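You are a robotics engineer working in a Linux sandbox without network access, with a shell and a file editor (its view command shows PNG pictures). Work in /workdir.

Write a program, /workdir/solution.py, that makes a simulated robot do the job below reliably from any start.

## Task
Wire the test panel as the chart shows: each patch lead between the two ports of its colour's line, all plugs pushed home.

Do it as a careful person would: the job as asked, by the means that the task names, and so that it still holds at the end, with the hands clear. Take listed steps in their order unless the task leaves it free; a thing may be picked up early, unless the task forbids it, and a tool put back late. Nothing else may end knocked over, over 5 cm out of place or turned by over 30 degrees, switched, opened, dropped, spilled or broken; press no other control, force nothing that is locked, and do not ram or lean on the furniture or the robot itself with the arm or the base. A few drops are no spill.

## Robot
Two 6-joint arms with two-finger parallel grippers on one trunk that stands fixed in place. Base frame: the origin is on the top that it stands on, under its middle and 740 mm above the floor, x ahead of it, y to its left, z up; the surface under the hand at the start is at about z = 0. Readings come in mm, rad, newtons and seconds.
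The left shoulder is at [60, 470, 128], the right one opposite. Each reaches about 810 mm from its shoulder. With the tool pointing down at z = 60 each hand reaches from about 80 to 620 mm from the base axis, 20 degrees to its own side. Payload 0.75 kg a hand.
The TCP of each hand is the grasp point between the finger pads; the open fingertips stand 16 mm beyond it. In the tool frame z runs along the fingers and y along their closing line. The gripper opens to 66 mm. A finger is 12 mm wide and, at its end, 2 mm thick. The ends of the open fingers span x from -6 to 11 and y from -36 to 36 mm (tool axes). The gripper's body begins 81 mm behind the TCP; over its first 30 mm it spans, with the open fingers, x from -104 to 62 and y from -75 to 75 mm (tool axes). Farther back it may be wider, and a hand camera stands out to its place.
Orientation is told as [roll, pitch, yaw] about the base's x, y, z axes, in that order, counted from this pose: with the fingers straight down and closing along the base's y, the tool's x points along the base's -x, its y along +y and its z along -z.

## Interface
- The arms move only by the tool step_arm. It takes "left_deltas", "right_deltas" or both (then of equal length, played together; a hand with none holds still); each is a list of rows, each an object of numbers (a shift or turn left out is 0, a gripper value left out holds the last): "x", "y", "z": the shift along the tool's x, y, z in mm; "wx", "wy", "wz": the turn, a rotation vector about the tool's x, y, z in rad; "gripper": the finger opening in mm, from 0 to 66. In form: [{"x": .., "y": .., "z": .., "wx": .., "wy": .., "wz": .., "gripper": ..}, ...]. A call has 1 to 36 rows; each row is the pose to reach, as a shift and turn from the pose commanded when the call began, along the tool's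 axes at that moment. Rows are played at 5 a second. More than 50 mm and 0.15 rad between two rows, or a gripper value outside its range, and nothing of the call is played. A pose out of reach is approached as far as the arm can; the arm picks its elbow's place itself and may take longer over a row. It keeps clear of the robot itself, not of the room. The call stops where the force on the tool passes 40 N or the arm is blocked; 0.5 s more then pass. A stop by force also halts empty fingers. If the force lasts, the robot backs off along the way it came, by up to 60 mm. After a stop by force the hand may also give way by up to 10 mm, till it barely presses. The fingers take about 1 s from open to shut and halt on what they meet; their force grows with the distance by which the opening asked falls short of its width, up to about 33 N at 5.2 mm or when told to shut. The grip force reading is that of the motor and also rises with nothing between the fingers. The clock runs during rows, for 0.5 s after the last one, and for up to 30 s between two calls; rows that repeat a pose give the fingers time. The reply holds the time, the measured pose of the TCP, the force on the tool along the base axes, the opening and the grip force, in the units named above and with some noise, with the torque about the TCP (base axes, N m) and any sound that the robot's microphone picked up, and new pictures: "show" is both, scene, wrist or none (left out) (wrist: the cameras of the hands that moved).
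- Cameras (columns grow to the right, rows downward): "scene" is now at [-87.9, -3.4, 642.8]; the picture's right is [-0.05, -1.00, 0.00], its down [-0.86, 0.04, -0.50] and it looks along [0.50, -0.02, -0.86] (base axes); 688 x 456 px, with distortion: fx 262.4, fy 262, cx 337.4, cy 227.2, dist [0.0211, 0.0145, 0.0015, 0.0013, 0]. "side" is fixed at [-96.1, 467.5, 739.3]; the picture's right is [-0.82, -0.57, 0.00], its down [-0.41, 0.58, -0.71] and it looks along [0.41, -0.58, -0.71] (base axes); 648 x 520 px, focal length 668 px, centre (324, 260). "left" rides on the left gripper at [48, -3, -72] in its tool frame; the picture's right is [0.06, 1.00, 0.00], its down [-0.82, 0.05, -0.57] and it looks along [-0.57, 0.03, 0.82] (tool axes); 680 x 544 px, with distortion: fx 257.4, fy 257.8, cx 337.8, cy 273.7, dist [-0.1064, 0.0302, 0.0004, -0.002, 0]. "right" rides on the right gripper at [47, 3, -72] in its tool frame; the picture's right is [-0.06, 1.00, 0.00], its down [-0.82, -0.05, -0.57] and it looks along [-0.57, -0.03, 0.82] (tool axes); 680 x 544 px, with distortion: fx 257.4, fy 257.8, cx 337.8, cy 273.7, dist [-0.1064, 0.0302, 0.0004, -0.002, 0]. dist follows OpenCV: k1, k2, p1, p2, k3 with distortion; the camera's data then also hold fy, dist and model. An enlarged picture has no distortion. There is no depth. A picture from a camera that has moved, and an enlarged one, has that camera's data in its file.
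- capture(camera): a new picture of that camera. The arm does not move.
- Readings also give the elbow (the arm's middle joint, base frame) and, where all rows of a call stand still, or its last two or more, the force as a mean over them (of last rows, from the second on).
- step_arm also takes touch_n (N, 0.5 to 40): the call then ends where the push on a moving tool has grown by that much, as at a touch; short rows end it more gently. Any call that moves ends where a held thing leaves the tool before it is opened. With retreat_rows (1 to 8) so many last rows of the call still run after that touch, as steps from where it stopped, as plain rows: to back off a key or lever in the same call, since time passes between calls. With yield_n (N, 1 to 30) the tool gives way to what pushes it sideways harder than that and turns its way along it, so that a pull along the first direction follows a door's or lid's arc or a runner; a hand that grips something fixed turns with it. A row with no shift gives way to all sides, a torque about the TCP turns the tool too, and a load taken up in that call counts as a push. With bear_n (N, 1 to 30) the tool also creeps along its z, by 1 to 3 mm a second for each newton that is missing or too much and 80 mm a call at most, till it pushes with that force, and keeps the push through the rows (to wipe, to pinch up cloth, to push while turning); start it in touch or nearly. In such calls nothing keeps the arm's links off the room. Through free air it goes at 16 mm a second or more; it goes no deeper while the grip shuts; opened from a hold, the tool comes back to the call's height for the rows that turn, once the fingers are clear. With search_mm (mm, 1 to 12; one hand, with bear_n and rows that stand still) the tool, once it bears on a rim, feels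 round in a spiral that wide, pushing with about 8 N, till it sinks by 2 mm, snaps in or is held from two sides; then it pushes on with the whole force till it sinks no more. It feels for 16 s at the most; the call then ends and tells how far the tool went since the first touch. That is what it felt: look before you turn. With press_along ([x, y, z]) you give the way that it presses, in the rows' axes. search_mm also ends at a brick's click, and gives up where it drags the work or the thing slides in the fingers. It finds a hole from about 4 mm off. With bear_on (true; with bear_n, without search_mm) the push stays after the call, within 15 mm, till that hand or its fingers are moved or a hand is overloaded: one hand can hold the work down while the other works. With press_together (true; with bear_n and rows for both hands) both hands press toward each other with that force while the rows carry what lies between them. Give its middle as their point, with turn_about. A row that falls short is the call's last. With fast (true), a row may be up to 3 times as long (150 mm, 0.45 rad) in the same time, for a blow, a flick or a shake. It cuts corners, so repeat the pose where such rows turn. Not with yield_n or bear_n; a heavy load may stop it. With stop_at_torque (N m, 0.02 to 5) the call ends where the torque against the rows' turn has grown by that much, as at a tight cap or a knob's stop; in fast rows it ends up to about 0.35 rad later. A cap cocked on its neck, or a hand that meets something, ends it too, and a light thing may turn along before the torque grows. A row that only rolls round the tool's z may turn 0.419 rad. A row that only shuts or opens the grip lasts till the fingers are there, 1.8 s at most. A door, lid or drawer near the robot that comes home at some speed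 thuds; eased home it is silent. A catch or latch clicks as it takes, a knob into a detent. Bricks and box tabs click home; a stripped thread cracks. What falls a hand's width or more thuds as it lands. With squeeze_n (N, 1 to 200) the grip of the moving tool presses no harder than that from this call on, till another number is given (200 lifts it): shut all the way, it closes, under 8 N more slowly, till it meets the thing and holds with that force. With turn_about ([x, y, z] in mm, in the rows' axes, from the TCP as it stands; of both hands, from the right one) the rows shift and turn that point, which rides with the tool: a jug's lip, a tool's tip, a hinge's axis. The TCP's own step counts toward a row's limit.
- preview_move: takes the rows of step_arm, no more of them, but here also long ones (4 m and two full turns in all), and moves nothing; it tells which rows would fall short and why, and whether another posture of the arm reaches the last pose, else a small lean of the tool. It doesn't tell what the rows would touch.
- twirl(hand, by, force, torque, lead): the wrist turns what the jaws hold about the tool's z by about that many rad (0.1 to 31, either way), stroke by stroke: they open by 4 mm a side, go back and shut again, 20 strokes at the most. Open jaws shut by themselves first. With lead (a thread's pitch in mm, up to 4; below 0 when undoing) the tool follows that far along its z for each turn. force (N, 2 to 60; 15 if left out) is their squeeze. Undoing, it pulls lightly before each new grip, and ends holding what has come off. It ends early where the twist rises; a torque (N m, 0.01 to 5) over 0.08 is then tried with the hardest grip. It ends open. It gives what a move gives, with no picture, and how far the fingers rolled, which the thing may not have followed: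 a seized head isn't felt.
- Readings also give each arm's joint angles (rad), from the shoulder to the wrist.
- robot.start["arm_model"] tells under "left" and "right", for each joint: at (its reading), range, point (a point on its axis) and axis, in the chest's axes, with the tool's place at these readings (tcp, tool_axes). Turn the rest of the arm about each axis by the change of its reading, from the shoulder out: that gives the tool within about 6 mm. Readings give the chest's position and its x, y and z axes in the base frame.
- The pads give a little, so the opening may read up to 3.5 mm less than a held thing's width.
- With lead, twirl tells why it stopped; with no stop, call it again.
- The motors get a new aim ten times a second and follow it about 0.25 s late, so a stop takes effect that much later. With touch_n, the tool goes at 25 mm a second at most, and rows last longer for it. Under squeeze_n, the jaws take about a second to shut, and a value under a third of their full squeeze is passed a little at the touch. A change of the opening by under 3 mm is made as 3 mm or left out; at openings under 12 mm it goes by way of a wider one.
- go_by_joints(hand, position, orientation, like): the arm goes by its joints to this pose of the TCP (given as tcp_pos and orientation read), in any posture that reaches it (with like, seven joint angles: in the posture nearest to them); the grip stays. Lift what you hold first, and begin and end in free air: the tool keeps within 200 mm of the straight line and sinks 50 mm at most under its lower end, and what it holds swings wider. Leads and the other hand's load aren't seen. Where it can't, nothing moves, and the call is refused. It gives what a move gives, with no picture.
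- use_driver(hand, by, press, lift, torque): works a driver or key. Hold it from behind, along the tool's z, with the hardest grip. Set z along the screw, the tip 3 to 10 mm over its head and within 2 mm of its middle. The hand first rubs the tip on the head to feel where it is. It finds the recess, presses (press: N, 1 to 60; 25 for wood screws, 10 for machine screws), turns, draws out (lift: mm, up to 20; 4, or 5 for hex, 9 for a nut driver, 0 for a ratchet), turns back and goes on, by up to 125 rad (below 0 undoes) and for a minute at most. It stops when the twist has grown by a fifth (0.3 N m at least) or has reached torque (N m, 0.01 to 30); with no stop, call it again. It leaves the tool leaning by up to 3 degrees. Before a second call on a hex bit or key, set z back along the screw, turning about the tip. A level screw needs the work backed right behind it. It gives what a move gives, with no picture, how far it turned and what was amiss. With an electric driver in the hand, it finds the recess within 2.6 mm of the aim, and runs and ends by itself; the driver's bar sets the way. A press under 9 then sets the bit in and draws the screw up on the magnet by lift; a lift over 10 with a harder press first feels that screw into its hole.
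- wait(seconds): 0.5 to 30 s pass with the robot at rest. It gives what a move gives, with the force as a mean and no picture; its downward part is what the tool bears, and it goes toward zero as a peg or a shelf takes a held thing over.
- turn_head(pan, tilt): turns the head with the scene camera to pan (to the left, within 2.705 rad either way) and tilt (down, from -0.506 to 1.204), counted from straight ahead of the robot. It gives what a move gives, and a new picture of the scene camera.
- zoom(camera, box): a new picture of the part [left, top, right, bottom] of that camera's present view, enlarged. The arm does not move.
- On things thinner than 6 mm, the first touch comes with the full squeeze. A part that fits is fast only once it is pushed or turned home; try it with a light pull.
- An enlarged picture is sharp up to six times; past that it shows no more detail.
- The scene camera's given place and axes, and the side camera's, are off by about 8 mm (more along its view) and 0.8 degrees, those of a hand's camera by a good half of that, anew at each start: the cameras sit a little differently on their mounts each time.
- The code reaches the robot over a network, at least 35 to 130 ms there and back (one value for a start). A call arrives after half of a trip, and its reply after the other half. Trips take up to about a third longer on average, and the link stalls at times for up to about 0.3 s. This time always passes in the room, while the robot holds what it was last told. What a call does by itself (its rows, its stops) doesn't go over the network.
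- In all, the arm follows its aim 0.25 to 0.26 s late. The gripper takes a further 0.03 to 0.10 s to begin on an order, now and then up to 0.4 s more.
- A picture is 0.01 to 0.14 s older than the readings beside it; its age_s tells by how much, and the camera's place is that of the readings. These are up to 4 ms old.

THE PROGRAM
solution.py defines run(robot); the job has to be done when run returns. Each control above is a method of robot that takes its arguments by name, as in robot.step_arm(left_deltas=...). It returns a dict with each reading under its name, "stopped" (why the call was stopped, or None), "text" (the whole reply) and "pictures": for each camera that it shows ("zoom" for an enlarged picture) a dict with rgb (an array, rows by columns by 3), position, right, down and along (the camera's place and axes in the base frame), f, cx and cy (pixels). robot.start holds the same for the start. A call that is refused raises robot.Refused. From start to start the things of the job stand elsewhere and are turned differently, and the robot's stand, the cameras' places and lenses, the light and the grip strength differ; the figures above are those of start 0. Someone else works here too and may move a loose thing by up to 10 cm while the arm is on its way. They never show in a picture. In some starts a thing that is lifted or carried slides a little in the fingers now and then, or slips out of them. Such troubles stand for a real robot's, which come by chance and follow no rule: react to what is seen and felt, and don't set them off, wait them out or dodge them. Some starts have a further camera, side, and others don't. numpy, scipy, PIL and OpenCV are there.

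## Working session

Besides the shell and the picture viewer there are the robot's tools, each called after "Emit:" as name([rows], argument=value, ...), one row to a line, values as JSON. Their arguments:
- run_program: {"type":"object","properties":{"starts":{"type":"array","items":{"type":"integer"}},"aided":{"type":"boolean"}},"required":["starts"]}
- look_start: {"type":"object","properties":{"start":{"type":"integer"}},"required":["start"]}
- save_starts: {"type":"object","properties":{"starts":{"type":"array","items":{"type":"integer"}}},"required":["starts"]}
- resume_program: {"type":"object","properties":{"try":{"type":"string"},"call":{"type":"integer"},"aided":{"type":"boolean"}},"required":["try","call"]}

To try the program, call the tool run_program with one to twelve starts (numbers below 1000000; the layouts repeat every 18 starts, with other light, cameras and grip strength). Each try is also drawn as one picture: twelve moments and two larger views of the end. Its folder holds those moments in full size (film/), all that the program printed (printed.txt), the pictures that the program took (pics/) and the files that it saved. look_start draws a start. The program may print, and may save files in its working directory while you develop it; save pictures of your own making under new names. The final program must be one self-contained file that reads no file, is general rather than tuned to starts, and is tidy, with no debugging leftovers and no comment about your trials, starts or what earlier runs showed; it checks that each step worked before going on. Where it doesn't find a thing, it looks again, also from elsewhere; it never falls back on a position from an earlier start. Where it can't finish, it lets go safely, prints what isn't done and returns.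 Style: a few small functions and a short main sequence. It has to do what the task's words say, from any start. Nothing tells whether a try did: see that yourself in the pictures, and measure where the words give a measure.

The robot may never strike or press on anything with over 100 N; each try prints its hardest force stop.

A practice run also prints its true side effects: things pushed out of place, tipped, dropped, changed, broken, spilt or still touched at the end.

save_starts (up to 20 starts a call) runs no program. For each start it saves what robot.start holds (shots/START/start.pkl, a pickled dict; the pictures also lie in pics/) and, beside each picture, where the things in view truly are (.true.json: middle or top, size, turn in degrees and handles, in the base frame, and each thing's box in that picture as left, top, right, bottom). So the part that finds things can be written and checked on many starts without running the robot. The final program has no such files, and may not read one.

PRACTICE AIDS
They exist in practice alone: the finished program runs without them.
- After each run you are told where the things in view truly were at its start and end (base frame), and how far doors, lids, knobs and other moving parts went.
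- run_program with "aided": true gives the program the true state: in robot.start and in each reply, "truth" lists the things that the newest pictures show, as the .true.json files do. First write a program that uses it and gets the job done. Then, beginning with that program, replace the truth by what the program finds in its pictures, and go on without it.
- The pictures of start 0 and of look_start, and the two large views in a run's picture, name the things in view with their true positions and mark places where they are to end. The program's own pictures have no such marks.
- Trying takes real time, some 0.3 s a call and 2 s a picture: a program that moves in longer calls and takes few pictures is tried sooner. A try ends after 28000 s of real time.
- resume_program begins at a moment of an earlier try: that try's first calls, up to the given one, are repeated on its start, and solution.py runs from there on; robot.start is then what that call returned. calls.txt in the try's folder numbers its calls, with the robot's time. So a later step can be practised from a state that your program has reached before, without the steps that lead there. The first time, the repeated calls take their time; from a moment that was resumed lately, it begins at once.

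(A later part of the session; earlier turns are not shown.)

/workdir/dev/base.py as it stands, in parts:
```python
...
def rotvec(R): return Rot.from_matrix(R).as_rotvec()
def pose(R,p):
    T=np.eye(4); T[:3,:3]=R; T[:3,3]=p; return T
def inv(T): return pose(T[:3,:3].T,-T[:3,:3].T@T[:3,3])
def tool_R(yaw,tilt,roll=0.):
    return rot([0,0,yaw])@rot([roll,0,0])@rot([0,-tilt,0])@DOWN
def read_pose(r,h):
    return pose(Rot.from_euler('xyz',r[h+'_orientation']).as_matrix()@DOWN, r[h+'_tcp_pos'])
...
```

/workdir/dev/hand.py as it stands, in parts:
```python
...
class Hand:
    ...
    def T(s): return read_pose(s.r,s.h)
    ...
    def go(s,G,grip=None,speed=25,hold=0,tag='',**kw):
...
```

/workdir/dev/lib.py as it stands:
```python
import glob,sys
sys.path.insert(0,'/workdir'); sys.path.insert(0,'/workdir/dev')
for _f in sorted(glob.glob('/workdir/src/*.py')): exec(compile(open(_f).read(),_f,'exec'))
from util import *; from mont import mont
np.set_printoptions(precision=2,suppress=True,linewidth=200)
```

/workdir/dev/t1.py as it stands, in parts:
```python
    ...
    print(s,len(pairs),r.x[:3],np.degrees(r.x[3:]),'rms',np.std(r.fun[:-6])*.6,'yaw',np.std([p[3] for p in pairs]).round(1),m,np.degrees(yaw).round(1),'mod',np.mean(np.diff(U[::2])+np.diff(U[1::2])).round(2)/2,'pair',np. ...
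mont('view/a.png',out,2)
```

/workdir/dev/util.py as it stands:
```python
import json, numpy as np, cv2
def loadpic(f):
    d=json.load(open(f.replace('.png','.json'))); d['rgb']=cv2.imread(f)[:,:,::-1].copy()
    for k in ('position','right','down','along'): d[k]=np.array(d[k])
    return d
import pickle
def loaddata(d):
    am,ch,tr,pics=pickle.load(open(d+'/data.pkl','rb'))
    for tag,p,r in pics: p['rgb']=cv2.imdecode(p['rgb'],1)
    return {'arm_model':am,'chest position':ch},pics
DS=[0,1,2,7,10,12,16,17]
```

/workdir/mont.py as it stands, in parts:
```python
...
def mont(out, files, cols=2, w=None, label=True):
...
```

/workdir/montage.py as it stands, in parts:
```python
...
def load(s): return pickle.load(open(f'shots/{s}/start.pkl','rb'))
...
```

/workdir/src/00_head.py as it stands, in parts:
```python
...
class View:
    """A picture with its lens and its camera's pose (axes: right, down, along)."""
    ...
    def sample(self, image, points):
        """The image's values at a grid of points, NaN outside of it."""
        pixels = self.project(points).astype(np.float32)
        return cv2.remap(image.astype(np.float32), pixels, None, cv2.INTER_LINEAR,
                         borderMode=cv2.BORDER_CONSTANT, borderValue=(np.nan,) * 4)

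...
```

```bash
cd /workdir; cat > /tmp/a.py <<'EOF'
import pickle,numpy as np
np.set_printoptions(precision=1,suppress=True,linewidth=200,formatter={'float':lambda x:f'{x:6.1f}'})
for s,h,rng in ((0,'left',range(1,36)),(7,'right',range(1,19))):
    D=[d for d in pickle.load(open(f'runs/009_start{s}/lag.pkl','rb')) if d[0]==h]
    for i in rng:
        print(f'{D[i][1]:5}','dcmd',(D[i][2]-D[i-1][2])*1000,'lag',(D[i][2]-D[i][3])*1000,'e',D[i][5])
    print()
EOF
python3 /tmp/a.py
```

```text
back  dcmd [ 104.0  -87.7   88.9  -24.1   28.2  111.2] lag [  -0.3  -18.3    6.6    1.5    8.3   -4.2] e [   2.3   -3.0   -3.3]
run   dcmd [ -67.3   54.0  -53.7   14.9  -19.5  -71.3] lag [  -6.3   11.1  -14.2    6.3    1.2  -10.2] e [  -3.3    1.9   -0.6]
step  dcmd [  -7.6    6.7   -6.9    1.8   -1.9   -8.2] lag [  -5.0    9.3   -8.5    3.9   -0.5   -6.7] e [  -2.4    1.0    0.5]
step  dcmd [  -7.4    6.7   -6.9    1.8   -1.8   -8.1] lag [  -3.7   11.1  -10.0    5.0   -1.9   -6.0] e [  -2.5    2.0    0.6]
step  dcmd [  -7.3    6.7   -7.0    1.8   -1.7   -8.0] lag [  -6.1   10.7   -9.4    4.5   -3.3   -7.9] e [  -3.1    1.4    0.6]
step  dcmd [  -7.3    6.8   -7.1    1.8   -1.7   -7.9] lag [  -4.0    9.0   -4.6    3.4   -5.8   -4.6] e [  -2.1    1.2    1.5]
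step  dcmd [  -7.1    6.8   -7.3    1.9   -1.5   -7.9] lag [  -7.1   11.1   -9.7    4.8   -3.7   -9.0] e [  -3.4    1.2    0.7]
back  dcmd [ 104.0  -87.7   88.9  -24.1   28.2  111.2] lag [   0.2  -14.2    5.4    0.8    5.6   -2.6] e [   1.8   -2.2   -2.5]
run   dcmd [ -67.3   54.0  -53.7   14.9  -19.5  -71.3] lag [  -7.3   13.5  -12.2    6.7   -2.7  -10.2] e [  -3.5    1.9    0.7]
step  dcmd [  -7.6    6.7   -6.9    1.8   -1.9   -8.2] lag [  -5.1   14.0  -11.8    5.5   -2.4   -5.4] e [  -3.1    2.2    1.0]
step  dcmd [  -7.4    6.7   -6.9    1.8   -1.8   -8.1] lag [  -8.3   16.3  -14.5    6.9   -3.3  -11.1] e [  -4.3    2.2    0.9]
wait  dcmd [  -0.0   -0.0   -0.0    0.0    0.0   -0.0] lag [  -6.7   15.2  -11.3    4.7   -3.3   -8.0] e [  -3.6    1.7    1.5]
rand  dcmd [ -74.1   11.5   49.6  -52.4   -0.0  228.7] lag [  -6.2    9.7    5.7   -6.7    2.0    0.6] e [  -0.3   -3.9    4.7]
rand  dcmd [  94.6  -36.7  -79.2   70.7   43.4 -283.6] lag [  -8.0  -15.7  -13.6    6.5    7.2  -16.5] e [  -2.4   -0.1   -9.2]
rand  dcmd [  34.1  132.2 -130.6  -26.1   29.3  118.3] lag [   2.1   11.4  -10.5   -5.6    6.4    2.0] e [  -1.7    1.4    0.7]
rand  dcmd [-106.5 -162.6  250.2   21.4 -127.0 -138.1] lag [  -6.8   -9.7    1.0    6.3   -0.8  -12.0] e [  -0.4   -1.3   -2.6]
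rand  dcmd [  97.8   26.6   -9.1    1.0  -21.2  -12.6] lag [   2.0   19.2  -10.3    1.2   -2.3   -4.0] e [  -1.7    3.4    2.8]
far   dcmd [ 290.7  737.5 -1066.0  -39.0  439.1  335.8] lag [  -0.4    8.5   -9.9    6.8    3.8   -2.3] e [   0.3    1.7    1.8]
back  dcmd [  74.1  -61.0  101.9  -11.7  -14.9   85.2] lag [   1.3  -27.1    5.0    2.9   -6.5    2.0] e [   1.2    0.5  -12.3]
run   dcmd [ -46.8   36.3  -60.3    7.1    7.5  -53.3] lag [  -4.9    7.5   -6.5    7.7   -1.5   -4.1] e [  -1.6    0.9    2.3]
step  dcmd [  -5.5    4.8   -8.0    0.9    1.3   -6.4] lag [  -5.3    5.2   -4.6    7.7   -1.1   -4.6] e [  -1.6    0.3    1.7]
step  dcmd [  -5.5    4.9   -8.2    0.9    1.4   -6.4] lag [  -7.2    7.6   -7.3    8.0   -1.4   -6.6] e [  -2.7    0.4    2.1]
step  dcmd [  -5.4    4.9   -8.2    0.9    1.4   -6.3] lag [  -6.4    4.0   -0.1    7.6   -4.6   -4.6] e [  -2.0   -0.3    2.5]
step  dcmd [  -5.4    5.0   -8.5    0.9    1.5   -6.4] lag [  -6.3    4.6   -3.9    6.7   -4.0   -5.3] e [  -2.4    0.3    1.5]
step  dcmd [  -5.4    5.1   -8.7    1.0    1.7   -6.4] lag [  -4.9    2.9    0.2    7.0   -1.9   -5.1] e [  -1.2   -0.5    2.0]
back  dcmd [  74.1  -61.0  102.0  -11.7  -14.9   85.2] lag [   0.4  -35.6    7.4    4.3   -3.6   -0.2] e [   1.4   -0.7  -15.8]
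run   dcmd [ -46.8   36.3  -60.4    7.1    7.6  -53.3] lag [  -4.0   -1.5   -8.9    8.2    1.4   -6.1] e [  -1.1    1.0   -3.1]
step  dcmd [  -5.5    4.7   -7.9    0.9    1.2   -6.4] lag [  -5.6    1.1   -3.8    7.0   -1.4   -4.9] e [  -1.8    0.0   -0.2]
step  dcmd [  -5.5    4.9   -8.2    1.0    1.5   -6.4] lag [  -8.0    5.8   -6.9    8.2   -0.3   -7.8] e [  -2.9   -0.1    1.3]
wait  dcmd [   0.0    0.0   -0.0    0.0    0.0   -0.0] lag [  -7.6    4.3   -3.4    8.0   -2.1   -6.8] e [  -2.6   -0.4    1.6]
rand  dcmd [ -25.9  229.1 -401.1  -17.9  248.7  192.5] lag [  -4.7    9.0   -3.6    1.3   -1.2    6.3] e [  -2.4   -0.4    4.0]
rand  dcmd [ -81.5 -242.5  416.9   57.0 -323.9 -429.0] lag [  -2.9  -41.0   18.7    9.1   -9.8    1.0] e [   1.6   -2.2  -15.8]
rand  dcmd [  92.8 -188.0  305.0  -11.9 -113.1   32.3] lag [   3.5  -28.9    9.1    0.3   -3.7    3.2] e [   2.3   -0.7  -11.3]
rand  dcmd [ -27.5  216.6 -364.6  -44.6  283.7  393.9] lag [  -4.5    6.8   -7.4    5.0    0.7    2.8] e [  -1.8    0.5    1.6]
rand  dcmd [  74.2 -121.7  225.3   47.1 -237.1 -393.2] lag [  -1.0  -34.6   11.0    6.0   -8.8   -9.0] e [   1.1   -0.8  -14.1]

back  dcmd [ 104.1  -87.7   88.9  -24.1   28.2  111.3] lag [   9.0   -8.4    1.6   -7.9    9.6   12.8] e [   2.1    0.6   -2.2]
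run   dcmd [ -67.3   54.0  -53.7   14.9  -19.5  -71.3] lag [   0.5   16.4  -14.8   -7.1    2.8    6.7] e [  -3.6   -2.3    0.4]
step  dcmd [  -7.6    6.7   -6.9    1.8   -1.9   -8.2] lag [   0.6   16.3  -13.4   -7.6    1.8    5.5] e [  -3.5   -2.1    0.8]
step  dcmd [  -7.4    6.7   -6.9    1.8   -1.8   -8.1] lag [  -0.0   15.6  -11.3   -7.8    0.3    5.3] e [  -3.4   -1.7    1.2]
step  dcmd [  -7.3    6.7   -7.0    1.8   -1.7   -8.0] lag [   1.1   16.0  -13.6   -8.3    3.0    8.1] e [  -3.4   -2.0    0.7]
step  dcmd [  -7.2    6.8   -7.1    1.8   -1.6   -7.9] lag [   0.5   12.7   -9.6   -6.8    0.5    6.9] e [  -2.8   -1.5    0.9]
step  dcmd [  -7.1    6.8   -7.2    1.9   -1.6   -7.8] lag [   2.9   15.3  -13.9   -8.2    3.7    7.7] e [  -3.0   -2.4    0.5]
back  dcmd [ 104.1  -87.7   88.9  -24.1   28.2  111.3] lag [   6.2  -10.0    1.3   -7.0   10.6    9.2] e [   1.7    1.3   -2.7]
run   dcmd [ -67.3   54.0  -53.7   14.9  -19.5  -71.3] lag [   1.0   16.3  -13.6   -6.7    1.1    7.2] e [  -3.4   -2.5    0.7]
step  dcmd [  -7.6    6.7   -6.9    1.8   -1.9   -8.2] lag [   1.8   16.7  -12.0   -8.3    0.4    7.4] e [  -3.2   -2.3    1.3]
step  dcmd [  -7.4    6.7   -6.9    1.8   -1.8   -8.1] lag [   2.0   12.9   -7.1   -7.1   -2.2    7.2] e [  -2.3   -1.8    1.6]
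wait  dcmd [  -0.0   -0.0    0.0    0.0    0.0   -0.0] lag [   3.3   13.2   -5.8   -7.3   -0.6    8.9] e [  -1.6   -1.6    2.2]
rand  dcmd [ 123.3   92.0 -125.0  -42.5  107.4  252.7] lag [  -2.8   16.1  -13.3   -4.4    6.0   -1.6] e [  -3.2   -1.1    1.4]
rand  dcmd [-152.9   57.0    6.9   23.7 -121.6 -183.6] lag [  -2.0   11.7   -3.9   -4.8   -1.4   -5.1] e [  -2.0    0.1    2.9]
rand  dcmd [-143.4 -125.7  154.0   58.2  -89.8 -252.2] lag [  -1.4  -14.3    4.6   -9.1   -4.6    5.7] e [  -0.7    1.6   -4.0]
rand  dcmd [  45.1   46.1 -126.0   95.3   33.1 -288.5] lag [   3.2   14.6   -9.2   -6.0    2.4   -0.4] e [  -1.9   -1.8    2.3]
rand  dcmd [  26.4  -68.2   33.5 -152.5  160.9  588.4] lag [   5.9  -10.9    1.8  -16.6    8.1   12.3] e [   0.7    1.9   -3.7]
far   dcmd [ 438.2  707.1 -928.7   -6.4  274.1  131.5] lag [   6.1    7.0    0.4   -1.0   -0.7   -0.2] e [   2.6   -1.8    3.8]
```

```bash
cd /workdir; cat > /tmp/a.py <<'EOF'
import pickle,numpy as np
np.set_printoptions(precision=1,suppress=True,linewidth=200,formatter={'float':lambda x:f'{x:6.1f}'})
for s in (0,7,12):
  for h in ('left','right'):
    D=[d for d in pickle.load(open(f'runs/009_start{s}/lag.pkl','rb')) if d[0]==h]
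    qc=np.array([d[2] for d in D]); q=np.array([d[3] for d in D]); lag=(qc-q)[1:]*1000; dq=np.diff(q,axis=0)*1000; lev=np.array([abs(d[4][2,1]) for d in D])[1:]
    print(s,h,end=' ')
    for j in range(6):
        ok=np.abs(dq[:,j])>(4 if j<3 else 8); sg=np.sign(dq[:,j]); x=(lev-450)/100
        A=np.c_[np.ones(len(x)),sg,x,sg*x][:,:4 if j in(1,2) else 2]; c=np.linalg.lstsq(A[ok],lag[ok,j],rcond=None)[0]
        print(np.round(c,1).tolist(),round(np.std(A[ok]@c-lag[ok,j]),1),end=' | ')
    print(lev.min().round(),lev.max().round())
print((np.diff(q[:12],axis=0)/(2*np.pi/4096)).round(2))
EOF
python3 /tmp/a.py
```

```text
0 left [6.9, 0.8] 14.9 | [-12.2, 19.2, -4.3, 1.9] 6.6 | [3.9, 8.8, 0.3, -0.9] 7.4 | [4.1, 2.4] 3.4 | [2.5, 4.2] 4.9 | [5.9, 3.4] 14.4 | 317.0 559.0
0 right [7.4, 1.7] 12.8 | [-7.4, 18.1, -5.1, 3.2] 4.7 | [2.0, 8.6, -1.1, 1.3] 6.5 | [-1.2, -1.1] 3.9 | [0.2, 4.2] 4.5 | [7.5, 1.2] 12.3 | 317.0 579.0
7 left [6.4, 0.8] 10.6 | [-10.8, 19.3, -5.4, 2.1] 4.3 | [2.6, 7.2, 0.6, -0.2] 6.4 | [0.3, 1.1] 3.8 | [1.0, 5.2] 4.1 | [7.7, 2.3] 10.8 | 317.0 560.0
7 right [7.5, 1.1] 10.1 | [-5.8, 16.2, -5.5, 2.7] 3.8 | [1.3, 7.2, 2.1, -0.4] 4.7 | [-3.4, -0.2] 4.6 | [2.7, 4.3] 4.2 | [9.7, 1.1] 9.8 | 317.0 580.0
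12 left [7.0, 0.8] 12.0 | [-11.6, 18.6, -6.0, 2.1] 5.5 | [3.9, 7.9, 0.4, -0.8] 6.7 | [1.4, 0.8] 4.2 | [2.1, 3.3] 3.8 | [7.3, 1.3] 11.8 | 318.0 560.0
12 right [8.1, 1.2] 10.2 | [-5.5, 18.0, -5.9, 3.7] 3.4 | [1.7, 9.5, 2.5, 1.1] 4.5 | [-5.3, -0.1] 4.8 | [2.0, 4.2] 5.3 | [8.8, 1.9] 9.9 | 317.0 578.0
[[  64.9  -40.1   60.9  -17.0    8.5   72.4]
 [ -40.2   17.1  -22.1    8.2   -7.7  -42.4]
 [  -5.8    3.5   -4.7    2.9   -1.9   -8.6]
 [  -4.8    6.4   -5.5    0.7   -0.7   -4.7]
 [  -3.9    3.8   -2.3    0.7   -2.5   -3.6]
 [  -5.3    3.7   -5.5    1.6    0.3   -6.3]
 [  -4.0    3.9   -5.3    0.7   -0.1   -4.4]
 [  63.5  -41.7   45.4  -13.6   15.1   68.1]
 [ -38.2   20.9  -24.0    7.0   -8.4  -39.3]
 [  -3.5    4.0   -3.9    0.8   -1.1   -3.7]
 [  -6.1    4.6   -5.2    1.9   -1.5   -8.2]]
```

```bash
cd /workdir; cat > /tmp/a.py <<'EOF'
import pickle,numpy as np
np.set_printoptions(precision=1,suppress=True,linewidth=200,formatter={'float':lambda x:f'{x:6.1f}'})
for s,h,rng in ((0,'left',range(36,54)),(12,'right',range(34,54))):
    D=[d for d in pickle.load(open(f'runs/009_start{s}/lag.pkl','rb')) if d[0]==h]
    for i in rng:
        print(f'{D[i][1]:5}','dcmd',(D[i][2]-D[i-1][2])*1000,'lag',(D[i][2]-D[i][3])*1000,'e',D[i][5])
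    print()
print(D[36][3])
EOF
python3 /tmp/a.py; sed -n 38,42p runs/009_start0/calls.txt | cut -c1-400
```

```text
far   dcmd [  65.4 -379.3  539.3  -65.8  -47.7  381.7] lag [  -7.1  -26.4   13.5    3.4   -6.1   -2.9] e [  -0.8   -3.9   -5.8]
back  dcmd [ 109.6  -32.3   40.2   -6.5   29.7  108.2] lag [  27.5  -34.9   21.7    4.7    9.3   29.0] e [  11.8   -4.2   -6.0]
run   dcmd [ -69.3   18.7  -23.1    3.5  -19.4  -67.9] lag [  24.5  -17.6   10.0    7.7   -3.3   26.8] e [  10.4    2.1   -3.1]
step  dcmd [  -8.1    2.6   -3.2    0.5   -2.2   -8.1] lag [  25.8  -15.7    8.5    6.8    1.5   27.6] e [  10.7    1.9   -2.9]
step  dcmd [  -8.1    2.7   -3.3    0.6   -2.1   -8.1] lag [  25.1  -12.5    8.7    5.9    0.1   28.4] e [  10.3    2.1   -1.7]
step  dcmd [  -8.1    2.7   -3.4    0.6   -2.1   -8.0] lag [  26.3  -10.3    6.1    6.7    2.4   27.2] e [  10.7    2.7   -1.6]
step  dcmd [  -8.0    2.8   -3.5    0.6   -2.0   -8.0] lag [  24.6   -8.3    5.7    6.6    0.3   26.2] e [  10.0    3.0   -1.0]
step  dcmd [  -8.0    2.9   -3.6    0.7   -2.0   -8.0] lag [  22.3   -6.0    7.6    7.2    0.2   23.2] e [   9.5    2.2    0.5]
back  dcmd [ 109.6  -32.3   40.2   -6.5   29.7  108.2] lag [  34.8  -29.8   18.5    5.1   11.1   33.5] e [  14.2   -2.5   -5.0]
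run   dcmd [ -69.3   18.7  -23.1    3.5  -19.4  -67.9] lag [  26.7  -11.9    1.2    8.3    4.7   22.9] e [  10.7    3.4   -3.5]
step  dcmd [  -8.1    2.6   -3.2    0.5   -2.2   -8.1] lag [  26.2   -9.9    1.1    9.6    6.1   22.4] e [  10.8    3.2   -2.7]
step  dcmd [  -8.1    2.7   -3.3    0.6   -2.1   -8.1] lag [  25.2   -6.6   -1.2    8.8    8.9   22.2] e [  10.2    3.2   -2.2]
wait  dcmd [   0.0    0.0   -0.0   -0.0    0.0    0.0] lag [  26.0   -8.2    2.6    8.1    8.4   22.1] e [  10.7    2.4   -1.7]
rand  dcmd [ -95.5  -94.8   98.2   24.3  -81.6 -234.8] lag [  27.0  -31.7   14.4    8.5   11.0   19.0] e [  12.1   -0.6   -6.3]
rand  dcmd [   8.7  160.4 -184.2  -24.5  122.7  289.2] lag [  30.9   -7.7   10.4    1.2    9.6   27.5] e [  12.3    2.0    0.3]
rand  dcmd [ 126.5 -131.8  135.7   -2.4   46.5  140.3] lag [  29.7  -41.3   29.1    6.9    5.7   27.3] e [  13.2   -4.9   -5.5]
rand  dcmd [ -36.4  -50.5  142.5   13.8 -239.5 -409.6] lag [  30.4  -38.9   27.6    2.7    0.2   23.8] e [  12.6   -3.0   -5.0]
rand  dcmd [-134.6   51.8 -176.4    9.4  149.0   51.7] lag [  23.2   -1.6    4.9    5.3   14.8   26.4] e [   9.5    1.2    1.6]

rand  dcmd [  25.3  150.1 -192.2  -25.0   91.7  153.4] lag [   1.0   12.1  -12.6   -2.7    6.5    4.7] e [  -0.5   -1.1    2.7]
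rand  dcmd [  13.5 -189.4  307.9  -27.0  -48.2  227.3] lag [   1.3  -31.4   14.9   -2.9  -12.2    5.1] e [   0.6    0.8  -11.7]
far   dcmd [  57.9 -450.0  642.5  -16.7 -206.6   -4.1] lag [   1.3  -16.9    9.6   -1.1  -10.1   -5.4] e [   0.8    0.6   -3.7]
back  dcmd [ 109.5  -32.4   40.3   -6.5   29.6  108.1] lag [  26.3  -19.2   11.1   -2.0    8.0   24.7] e [   9.5    1.1   -3.8]
run   dcmd [ -69.2   18.7  -23.2    3.5  -19.3  -67.9] lag [  18.7   -1.0   -3.9   -1.0    2.4   18.3] e [   5.9   -3.7   -1.6]
step  dcmd [  -8.1    2.6   -3.2    0.5   -2.1   -8.1] lag [  19.5    2.6   -5.3   -2.1    3.7   18.3] e [   5.9   -4.0   -0.7]
step  dcmd [  -8.1    2.7   -3.3    0.6   -2.1   -8.1] lag [  19.9    3.4   -1.1   -1.2    1.9   18.1] e [   6.5   -3.4    0.9]
step  dcmd [  -8.1    2.7   -3.4    0.6   -2.1   -8.0] lag [  20.1    5.7   -0.8   -2.0    1.5   19.4] e [   6.4   -3.5    1.8]
step  dcmd [  -8.0    2.8   -3.5    0.6   -2.0   -8.0] lag [  21.1    8.0   -0.8   -3.4    3.6   21.6] e [   6.6   -3.3    2.6]
step  dcmd [  -8.0    2.9   -3.6    0.7   -2.0   -8.0] lag [  21.8    9.6   -0.8   -3.6    1.6   21.0] e [   6.7   -3.9    3.2]
back  dcmd [ 109.5  -32.4   40.3   -6.5   29.6  108.1] lag [  29.2  -17.5   10.6   -3.8   11.6   28.5] e [  10.2    1.3   -3.4]
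run   dcmd [ -69.2   18.7  -23.2    3.5  -19.3  -67.9] lag [  21.2    0.7   -1.5   -2.4    2.6   20.6] e [   6.7   -3.4   -0.3]
step  dcmd [  -8.1    2.6   -3.2    0.5   -2.1   -8.1] lag [  19.7    2.5    2.6   -1.9    1.2   19.1] e [   6.6   -2.4    1.6]
step  dcmd [  -8.1    2.7   -3.3    0.6   -2.1   -8.1] lag [  21.0    6.1   -0.6   -2.5    3.2   20.7] e [   6.7   -3.2    2.0]
wait  dcmd [   0.0   -0.0    0.0   -0.0   -0.0    0.0] lag [  21.8    5.4    1.7   -3.0    2.6   21.2] e [   7.1   -2.8    2.4]
rand  dcmd [ -46.8   36.6 -107.9    8.0   77.7    4.2] lag [  19.6    5.8    0.6   -1.2    7.3   25.0] e [   6.9   -2.4    2.5]
rand  dcmd [ -44.2   -1.7   56.3   25.1 -150.8 -280.7] lag [  17.7    2.8   10.1    3.3    7.5   14.9] e [   8.2    0.1    4.8]
rand  dcmd [ -36.4   42.5   -7.2   13.9  -66.7 -100.7] lag [  20.3    4.3    4.2   -2.8    2.8   19.9] e [   7.5   -2.7    3.2]
rand  dcmd [ 120.6 -203.8  175.3  -21.8   73.9  147.4] lag [  28.5  -22.0   13.3   -5.9   15.7   26.3] e [  10.0    2.6   -3.5]
rand  dcmd [  12.8  131.0 -150.0  -19.5   86.1  199.0] lag [  22.8    7.2   -3.9   -1.1    9.1   20.6] e [   7.6   -3.3    1.6]

[   1.3    0.1    1.8   -0.4    1.2    1.4]
38 70.8 s step_arm
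39 73.2 s step_arm
40 74.4 s step_arm
41 76.6 s step_arm
42 78.0 s step_arm
```

```bash
cd /workdir; cat > dev/e8.py <<'EOF'
def run(robot):
    L=Hand(robot,'left'); R=Hand(robot,'right')
    R.go(pose(tool_R(0,0),[300,-340,250])); L.go(pose(tool_R(0,0),[300,360,250]))
    t=np.radians(20)
    L.go(pose(tool_R(0,t),[240,130,140]),hold=3); print(L.T[:3,3])
    def prev(G):
        D=inv(L.cmd)@G; return robot.preview_move(left_deltas=[dict(zip(('x','y','z','wx','wy','wz'),map(float,np.r_[D[:3,3],rotvec(D[:3,:3])])))])
    for p in ([200,130,140],[150,130,140],[150,130,16],[200,0,16],[150,0,16],[120,250,16],[200,-80,16]):
        r=prev(pose(tool_R(0,t),p)); print(p,r['text'][:330] if isinstance(r,dict) else r)
    L.go(pose(tool_R(0,t),[200,130,140]),hold=3,speed=15); print(L.r['text']); print(L.r.keys())
    L.go(pose(tool_R(0,t),[160,130,140]),hold=3,speed=15); print(L.r['text'][:400])
    r=robot.go_by_joints(hand='left',position=[300,300,200],orientation=[0,-t,0]); print(r['text'][:500])
EOF
cat dev/base.py dev/hand.py dev/e8.py > solution.py
```

```text
(no output)
```

Emit:
run_program(starts=[0])

```text
start 0: the program ran to its end; ended at 12 s after 13 calls; force stops 0; side effects: none; picture: runs/010_start0/film.png
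truly, at the start (base frame, mm): red patch lead middle [216.0, -22.0, 4.0]; red panel plug middle [316.0, -25.0, 6.0], turned -101.0 degrees; red panel plug middle [301.0, -69.0, 7.0], turned -106.0 degrees; yellow patch lead middle [141.0, 160.0, 3.0]; yellow panel plug middle [237.0, 188.0, 7.0], turned -88.0 degrees; yellow panel plug middle [239.0, 139.0, 7.0], turned -89.0 degrees; green patch lead middle [218.0, 36.0, 4.0]; green panel plug middle [313.0, 68.0, 6.0], turned -83.0 degrees; green panel plug middle [315.0, 24.0, 7.0], turned -86.0 degrees; blue patch lead middle [314.0, -284.0, 3.0]; blue panel plug middle [413.0, -282.0, 7.0], turned -103.0 degrees; blue panel plug middle [402.0, -329.0, 7.0], turned -103.0 degrees; white patch lead middle [231.0, 120.0, 3.0]; white panel plug middle [326.0, 150.0, 7.0], turned -87.0 degrees; white panel plug middle [329.0, 102.0, 7.0], turned -86.0 degrees; black patch lead middle [223.0, -145.0, 3.0]
truly, at the end (base frame, mm): red patch lead middle [216.0, -22.0, 4.0]; red panel plug middle [316.0, -25.0, 6.0], turned -101.0 degrees; red panel plug middle [301.0, -69.0, 7.0], turned -106.0 degrees; yellow patch lead middle [141.0, 160.0, 3.0]; yellow panel plug middle [237.0, 188.0, 7.0], turned -88.0 degrees; yellow panel plug middle [239.0, 139.0, 7.0], turned -89.0 degrees; green patch lead middle [218.0, 36.0, 4.0]; green panel plug middle [313.0, 68.0, 6.0], turned -83.0 degrees; green panel plug middle [315.0, 24.0, 7.0], turned -86.0 degrees; blue patch lead middle [314.0, -284.0, 3.0]; blue panel plug middle [413.0, -282.0, 7.0], turned -103.0 degrees; blue panel plug middle [402.0, -329.0, 7.0], turned -103.0 degrees; white patch lead middle [231.0, 120.0, 3.0]; white panel plug middle [326.0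, 150.0, 7.0], turned -87.0 degrees; white panel plug middle [329.0, 102.0, 7.0], turned -86.0 degrees; black patch lead middle [223.0, -145.0, 3.0]
d 0.0 rad; no clear posture reaches the last pose from here; it does with the tool turned by [-0.349, 0.367, -0.14] rad about the base axes)
time_s: 9.4
left_tcp_pos: [211.2, 127.9, 138.7]
left_orientation: [-0.002, -0.353, 0.0]
left_wrist_force: [1.5, -3.9, 1.0]
left_ft_torque: [-0.17, 0.01, -0.01]
left_grip_width: 65.9
left_finger_force: 0.1
left_joint angles: [1.335, 0.031, 0.0, 1.88, -0.372, 1.169, 1.471]
left_elbow: [75.9, 402.9, 426.0]
left hand out of reach, approached as far as the arm can: row 3 (row 3: the arm would meet the robot's body; short by 10.0 mm and 0.0 rad)
right_tcp_pos: [300.5, -339.8, 248.2]
right_orientation: [0.0, 0.012, 0.0]
right_wrist_force: [2.4, 2.5, 1.6]
right_ft_torque: [-0.05, 0.08, -0.03]
right_grip_width: 65.9
right_finger_force: 0.0
right_joint angles: [0.492, -0.274, 0.0, 1.796, 0.007, 1.632, 0.492]
right_elbow: [39.2, -481.1, 433.1]
left joints allow a turn about the tool's z of: [4.538, -1.571]
chest position: [0.0, -0.1, 127.9]
chest axes: [[1.0, 0.0, 0.0], [0.0, 1.0, 0.0], [0.0, 0.0, 1.0]]
head pan, tilt: [-0.047, 1.042]
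dict_keys(['stopped', 'text', 'time_s', 'left_tcp_pos', 'left_orientation', 'left_wrist_force', 'left_ft_torque', 'left_grip_width', 'left_finger_force', 'left_joint angles', 'left_elbow', 'left hand out of reach, approached as far as the arm can', 'right_tcp_pos', 'right_orientation', 'right_wrist_force', 'right_ft_torque', 'right_grip_width', 'right_finger_force', 'right_joint angles', 'right_elbow', "left joints allow a turn about the tool's z of", 'chest position', 'chest axes', 'head pan, tilt', 'pictures'])
time_s: 10.2
left_tcp_pos: [210.6, 128.3, 138.1]
left_orientation: [0.0, -0.353, 0.0]
left_wrist_force: [1.2, -4.6, 0.4]
left_ft_torque: [-0.18, 0.04, -0.06]
left_grip_width: 65.9
left_finger_force: 0.0
left_joint angles: [1.337, 0.031, 0.0, 1.881, -0.372, 1.171, 1.471]
left_elbow: [75.9, 402.9, 426.0]
left hand out of reach, approached as far as the arm can: row 1 (row 1: the arm would meet the r
time_s: 11.7
left_tcp_pos: [301.8, 296.9, 193.8]
left_orientation: [0.017, -0.335, -0.006]
left_wrist_force: [4.3, -2.7, 0.5]
left_ft_torque: [-0.1, -0.12, -0.05]
left_grip_width: 65.9
left_finger_force: 0.0
left_joint angles: [0.787, -0.351, 0.0, 2.08, -0.265, 1.194, 0.855]
left_elbow: [26.7, 503.0, 429.9]
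right_tcp_pos: [300.2, -339.8, 248.3]
right_orientation: [0.002, 0.012, 0.0]
right_wrist_force: [3.0, 1.1, 1.9]
right_ft_torque: [-0.01, 0.05, -0.01]
right_grip_width: 65.9
right_finger_force
```

```bash
cd /workdir; cat runs/010_start0/printed.txt | cut -c1-420
```

```text
[239.1 135.  142.3]
[200, 130, 140] left hand would fall short: row 1 (row 1: the arm would meet the robot's body; short by 10.0 mm and 0.0 rad; no clear posture reaches the last pose from here; it does with the tool turned by [-0.244, 0.0, -0.087] rad about the base axes)
[150, 130, 140] left hand would fall short: row 1 (row 1: the arm would meet the robot's body; short by 59.0 mm and 0.0 rad; no clear posture reaches the last pose from here; it does with the tool turned by [-0.349, 0.367, -0.14] rad about the base axes)
[150, 130, 16] left hand would fall short: row 1 (row 1: the arm would meet the robot's body; short by 99.0 mm and 0.0 rad; no clear posture reaches the last pose from here; it does with the tool turned by [-0.349, 0.367, -0.14] rad about the base axes)
[200, 0, 16] left hand would fall short: row 1 (row 1: the arm would meet the robot's body; short by 101.0 mm and 0.0 rad; no clear posture reaches the last pose from here; it does with the tool turned by [-0.175, 0.192, -0.07] rad about the base axes)
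[150, 0, 16] left hand would fall short: row 1 (row 1: the arm would meet the robot's body; short by 149.0 mm and 0.0 rad; no clear posture reaches the last pose from here; it does with the tool turned by [-0.349, 0.367, -0.14] rad about the base axes)
[120, 250, 16] left hand would fall short: row 1 (row 1: the arm would meet the robot's body; short by 138.0 mm and 0.0 rad; no clear posture reaches the last pose from here; it does with the tool turned by [-0.349, 0.367, -0.14] rad about the base axes)
[200, -80, 16] left hand would fall short: row 1 (row 1: the arm would meet the robot's body; short by 159.0 mm and 0.0 rad; no clear posture reaches the last pose from here; it does with the tool turned by [-0.349, 0.367, -0.14] rad about the base axes)
time_s: 9.4
left_tcp_pos: [211.2, 127.9, 138.7]
left_orientation: [-0.002, -0.353, 0.0]
left_wrist_force: [1.5, -3.9, 1.0]
left_ft_torque: [-0.17, 0.01, -0.01]
left_grip_width: 65.9
left_finger_force: 0.1
left_joint angles: [1.335, 0.031, 0.0, 1.88, -0.372, 1.169, 1.471]
left_elbow: [75.9, 402.9, 426.0]
left hand out of reach, approached as far as the arm can: row 3 (row 3: the arm would meet the robot's body; short by 10.0 mm and 0.0 rad)
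right_tcp_pos: [300.5, -339.8, 248.2]
right_orientation: [0.0, 0.012, 0.0]
right_wrist_force: [2.4, 2.5, 1.6]
right_ft_torque: [-0.05, 0.08, -0.03]
right_grip_width: 65.9
right_finger_force: 0.0
right_joint angles: [0.492, -0.274, 0.0, 1.796, 0.007, 1.632, 0.492]
right_elbow: [39.2, -481.1, 433.1]
left joints allow a turn about the tool's z of: [4.538, -1.571]
chest position: [0.0, -0.1, 127.9]
chest axes: [[1.0, 0.0, 0.0], [0.0, 1.0, 0.0], [0.0, 0.0, 1.0]]
head pan, tilt: [-0.047, 1.042]
dict_keys(['stopped', 'text', 'time_s', 'left_tcp_pos', 'left_orientation', 'left_wrist_force', 'left_ft_torque', 'left_grip_width', 'left_finger_force', 'left_joint angles', 'left_elbow', 'left hand out of reach, approached as far as the arm can', 'right_tcp_pos', 'right_orientation', 'right_wrist_force', 'right_ft_torque', 'right_grip_width', 'right_finger_force', 'right_joint angles', 'right_elbow', "left joints a
time_s: 10.2
left_tcp_pos: [210.6, 128.3, 138.1]
left_orientation: [0.0, -0.353, 0.0]
left_wrist_force: [1.2, -4.6, 0.4]
left_ft_torque: [-0.18, 0.04, -0.06]
left_grip_width: 65.9
left_finger_force: 0.0
left_joint angles: [1.337, 0.031, 0.0, 1.881, -0.372, 1.171, 1.471]
left_elbow: [75.9, 402.9, 426.0]
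left hand out of reach, approached as far as the arm can: row 1 (row 1: the arm would meet the r
time_s: 11.7
left_tcp_pos: [301.8, 296.9, 193.8]
left_orientation: [0.017, -0.335, -0.006]
left_wrist_force: [4.3, -2.7, 0.5]
left_ft_torque: [-0.1, -0.12, -0.05]
left_grip_width: 65.9
left_finger_force: 0.0
left_joint angles: [0.787, -0.351, 0.0, 2.08, -0.265, 1.194, 0.855]
left_elbow: [26.7, 503.0, 429.9]
right_tcp_pos: [300.2, -339.8, 248.3]
right_orientation: [0.002, 0.012, 0.0]
right_wrist_force: [3.0, 1.1, 1.9]
right_ft_torque: [-0.01, 0.05, -0.01]
right_grip_width: 65.9
right_finger_force
```

```bash
cd /workdir; cat > dev/e8.py <<'EOF'
import re
def run(robot):
    L=Hand(robot,'left'); R=Hand(robot,'right'); f=open('log.txt','w')
    R.go(pose(tool_R(0,0),[300,-400,250])); L.go(pose(tool_R(0,0),[300,200,100]))
    def prev(*Gs):
        rows=[]
        for G in Gs:
            D=inv(L.cmd)@G; rows.append(dict(zip(('x','y','z','wx','wy','wz'),map(float,np.r_[D[:3,3],rotvec(D[:3,:3])]))))
        t=robot.preview_move(left_deltas=rows)['text']
        if 'row 1' in t: return None
        m=re.search(r'short by ([\d.]+) mm',t); return float(m.group(1)) if m else 0.
    Y=(-120,-60,0,60,120,180,240,300,360)
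    print('min x; y=',Y,file=f)
    for z,tilt,yaw in [(16,t,y) for t in (0,10,20) for y in (-45,0,45)]+[(60,20,0),(150,20,0),(150,45,0),(250,20,0),(250,0,0),(16,20,90),(16,20,-90),(16,0,90),(16,0,-90)]:
        Rm=tool_R(np.radians(yaw),np.radians(tilt))
        o=[prev(pose(Rm,[340 if y>-50 else 280,y,z]),pose(Rm,[40,y,z])) for y in Y]
        print(z,tilt,yaw,[None if v is None else round(40+v) for v in o],file=f)
    X=(220,260,300,340,380,420)
    print('min y; x=',X,file=f)
    for z,tilt,yaw,roll in [(16,0,0,0),(16,10,0,0),(16,20,0,0),(16,20,-30,0),(16,20,30,0),(16,30,0,0),(52,20,0,0),(52,20,0,-15),(52,20,0,-30),(100,20,0,0)]:
        Rm=tool_R(np.radians(yaw),np.radians(tilt),np.radians(roll))
        o=[prev(pose(Rm,[x,150,z]),pose(Rm,[x,-300,z])) for x in X]
        print(z,tilt,yaw,roll,[None if v is None else round(-300+v) for v in o],file=f)
    f.close()
EOF
cat dev/base.py dev/hand.py dev/e8.py > solution.py
```

```text
(no output)
```

Emit:
run_program(starts=[0])

```text
start 0: the program ran to its end; ended at 25 s after 224 calls; force stops 0; side effects: none; picture: runs/011_start0/film.png
truly, at the start (base frame, mm): red patch lead middle [216.0, -22.0, 4.0]; red panel plug middle [316.0, -25.0, 6.0], turned -101.0 degrees; red panel plug middle [301.0, -69.0, 7.0], turned -106.0 degrees; yellow patch lead middle [141.0, 160.0, 3.0]; yellow panel plug middle [237.0, 188.0, 7.0], turned -88.0 degrees; yellow panel plug middle [239.0, 139.0, 7.0], turned -89.0 degrees; green patch lead middle [218.0, 36.0, 4.0]; green panel plug middle [313.0, 68.0, 6.0], turned -83.0 degrees; green panel plug middle [315.0, 24.0, 7.0], turned -86.0 degrees; blue patch lead middle [314.0, -284.0, 3.0]; blue panel plug middle [413.0, -282.0, 7.0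], turned -103.0 degrees; blue panel plug middle [402.0, -329.0, 7.0], turned -103.0 degrees; white patch lead middle [231.0, 120.0, 3.0]; white panel plug middle [326.0, 150.0, 7.0], turned -87.0 degrees; white panel plug middle [329.0, 102.0, 7.0], turned -86.0 degrees; black patch lead middle [223.0, -145.0, 3.0]
truly, at the end (base frame, mm): red patch lead middle [216.0, -22.0, 4.0]; red panel plug middle [316.0, -25.0, 6.0], turned -101.0 degrees; red panel plug middle [301.0, -69.0, 7.0], turned -106.0 degrees; yellow patch lead middle [141.0, 160.0, 3.0]; yellow panel plug middle [237.0, 188.0, 7.0], turned -88.0 degrees; yellow panel plug middle [239.0, 139.0, 7.0], turned -89.0 degrees; green patch lead middle [218.0, 36.0, 4.0]; green panel plug middle [313.0, 68.0, 6.0], turned -83.0 degrees; green panel plug middle [315.0, 24.0, 7.0], turned -86.0 degrees; blue patch lead middle [314.0, -284.0, 3.0]; blue panel plug middle [413.0, -282.0, 7.0], turned -103.0 degrees; blue panel plug middle [402.0, -329.0, 7.0], turned -103.0 degrees; white patch lead middle [231.0, 120.0, 3.0]; white panel plug middle [326.0, 150.0, 7.0], turned -87.0 degrees; white panel plug middle [329.0, 102.0, 7.0], turned -86.0 degrees; black patch lead middle [223.0, -145.0, 3.0]
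```

```bash
cd /workdir; cat runs/011_start0/log.txt
```

```text
min x; y= (-120, -60, 0, 60, 120, 180, 240, 300, 360)
16 0 -45 [None, 184, 170, 156, 141, 127, 114, 100, 147]
16 0 0 [None, 184, 170, 156, 144, 130, 113, 100, 189]
16 0 45 [None, 184, 170, 156, 141, 127, 114, 100, 199]
16 10 -45 [217, 203, 188, 175, 160, 146, 132, 119, 209]
16 10 0 [None, 219, 205, 191, 179, 162, 150, 134, 198]
16 10 45 [None, 215, 200, 186, 172, 157, 144, 130, 199]
16 20 -45 [235, 221, 206, 192, 178, 165, 150, 136, 230]
16 20 0 [None, 254, 239, 226, 210, 196, 184, 170, 208]
16 20 45 [None, None, 230, 215, 201, 187, 172, 159, 219]
60 20 0 [None, 255, 239, 226, 211, 196, 184, 170, 188]
150 20 0 [None, 255, 240, 228, 211, 197, 185, 171, 155]
150 45 0 [None, None, 313, 300, 284, 270, 256, 242, 228]
250 20 0 [None, None, 240, 227, 215, 200, 185, 171, 156]
250 0 0 [None, None, None, 159, 144, 130, 116, 101, 87]
16 20 90 [None, None, None, 171, 158, 144, 132, 117, 138]
16 20 -90 [181, 166, 153, 142, 128, 113, 99, 152, 224]
16 0 90 [None, 182, 170, 156, 143, 129, 116, 102, 196]
16 0 -90 [None, 182, 170, 156, 143, 129, 116, 102, 197]
min y; x= (220, 260, 300, 340, 380, 420)
16 0 0 0 [-109, -95, -77, -60, -34, -10]
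16 10 0 0 [-64, -108, -92, -77, -58, -34]
16 20 0 0 [79, -95, -107, -92, -76, -56]
16 20 -30 0 [1, -146, -135, -121, -103, -83]
16 20 30 0 [74, -80, -68, -54, -38, -17]
16 30 0 0 [None, 40, -115, -104, -92, -74]
52 20 0 0 [80, -93, -101, -86, -69, -47]
52 20 0 -15 [31, -143, -149, -137, -120, -100]
52 20 0 -30 [-19, -188, -197, -184, -167, -145]
100 20 0 0 [83, -90, -88, -74, -58, -34]
```

```bash
cd /workdir; cat > /tmp/a.py <<'EOF'
import sys; sys.path.insert(0,'dev')
from lib import *
from base import read_pose
out=[]
st,pics=loaddata('runs/008_start10')
for h,sg in (('left',1),('left',-1)):
    L=[(p,r) for t,p,r in pics if t==h]
    v=View(L[0][0]); v.pose=inv(read_pose(L[0][1],h))@v.read
    im=np.maximum(L[0][0]['rgb'],L[6][0]['rgb'])
    z,x=np.mgrid[-50:25:.125,-45:35:.125]
    f=np.nan_to_num(v.sample(im,np.dstack([x,np.full_like(x,sg*33),z])))
    f=np.uint8(255*(f/255)**.5)[:,:,::-1].copy()
    for k in range(-40,35,10): cv2.line(f,(int((k+45)*8),0),(int((k+45)*8),600),(255,255,0),1); cv2.putText(f,str(k),(int((k+45)*8),12),0,.5,(0,0,255))
    for k in range(-40,25,10): cv2.line(f,(0,int((k+50)*8)),(640,int((k+50)*8)),(255,255,0),1); cv2.putText(f,str(k),(0,int((k+50)*8)),0,.5,(0,0,255))
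    out.append(f); print(v.pose)
out+=[p['rgb'][:,:,::-1] for t,p,r in pics if t=='left_tips']
mont('view/a.png',out,2)
EOF
python3 /tmp/a.py
```

```text
[[  0.06  -0.82  -0.57  47.62]
 [  1.     0.05   0.04  -3.52]
 [ -0.    -0.58   0.82 -71.93]
 [  0.     0.     0.     1.  ]]
[[  0.06  -0.82  -0.57  47.62]
 [  1.     0.05   0.04  -3.52]
 [ -0.    -0.58   0.82 -71.93]
 [  0.     0.     0.     1.  ]]
```

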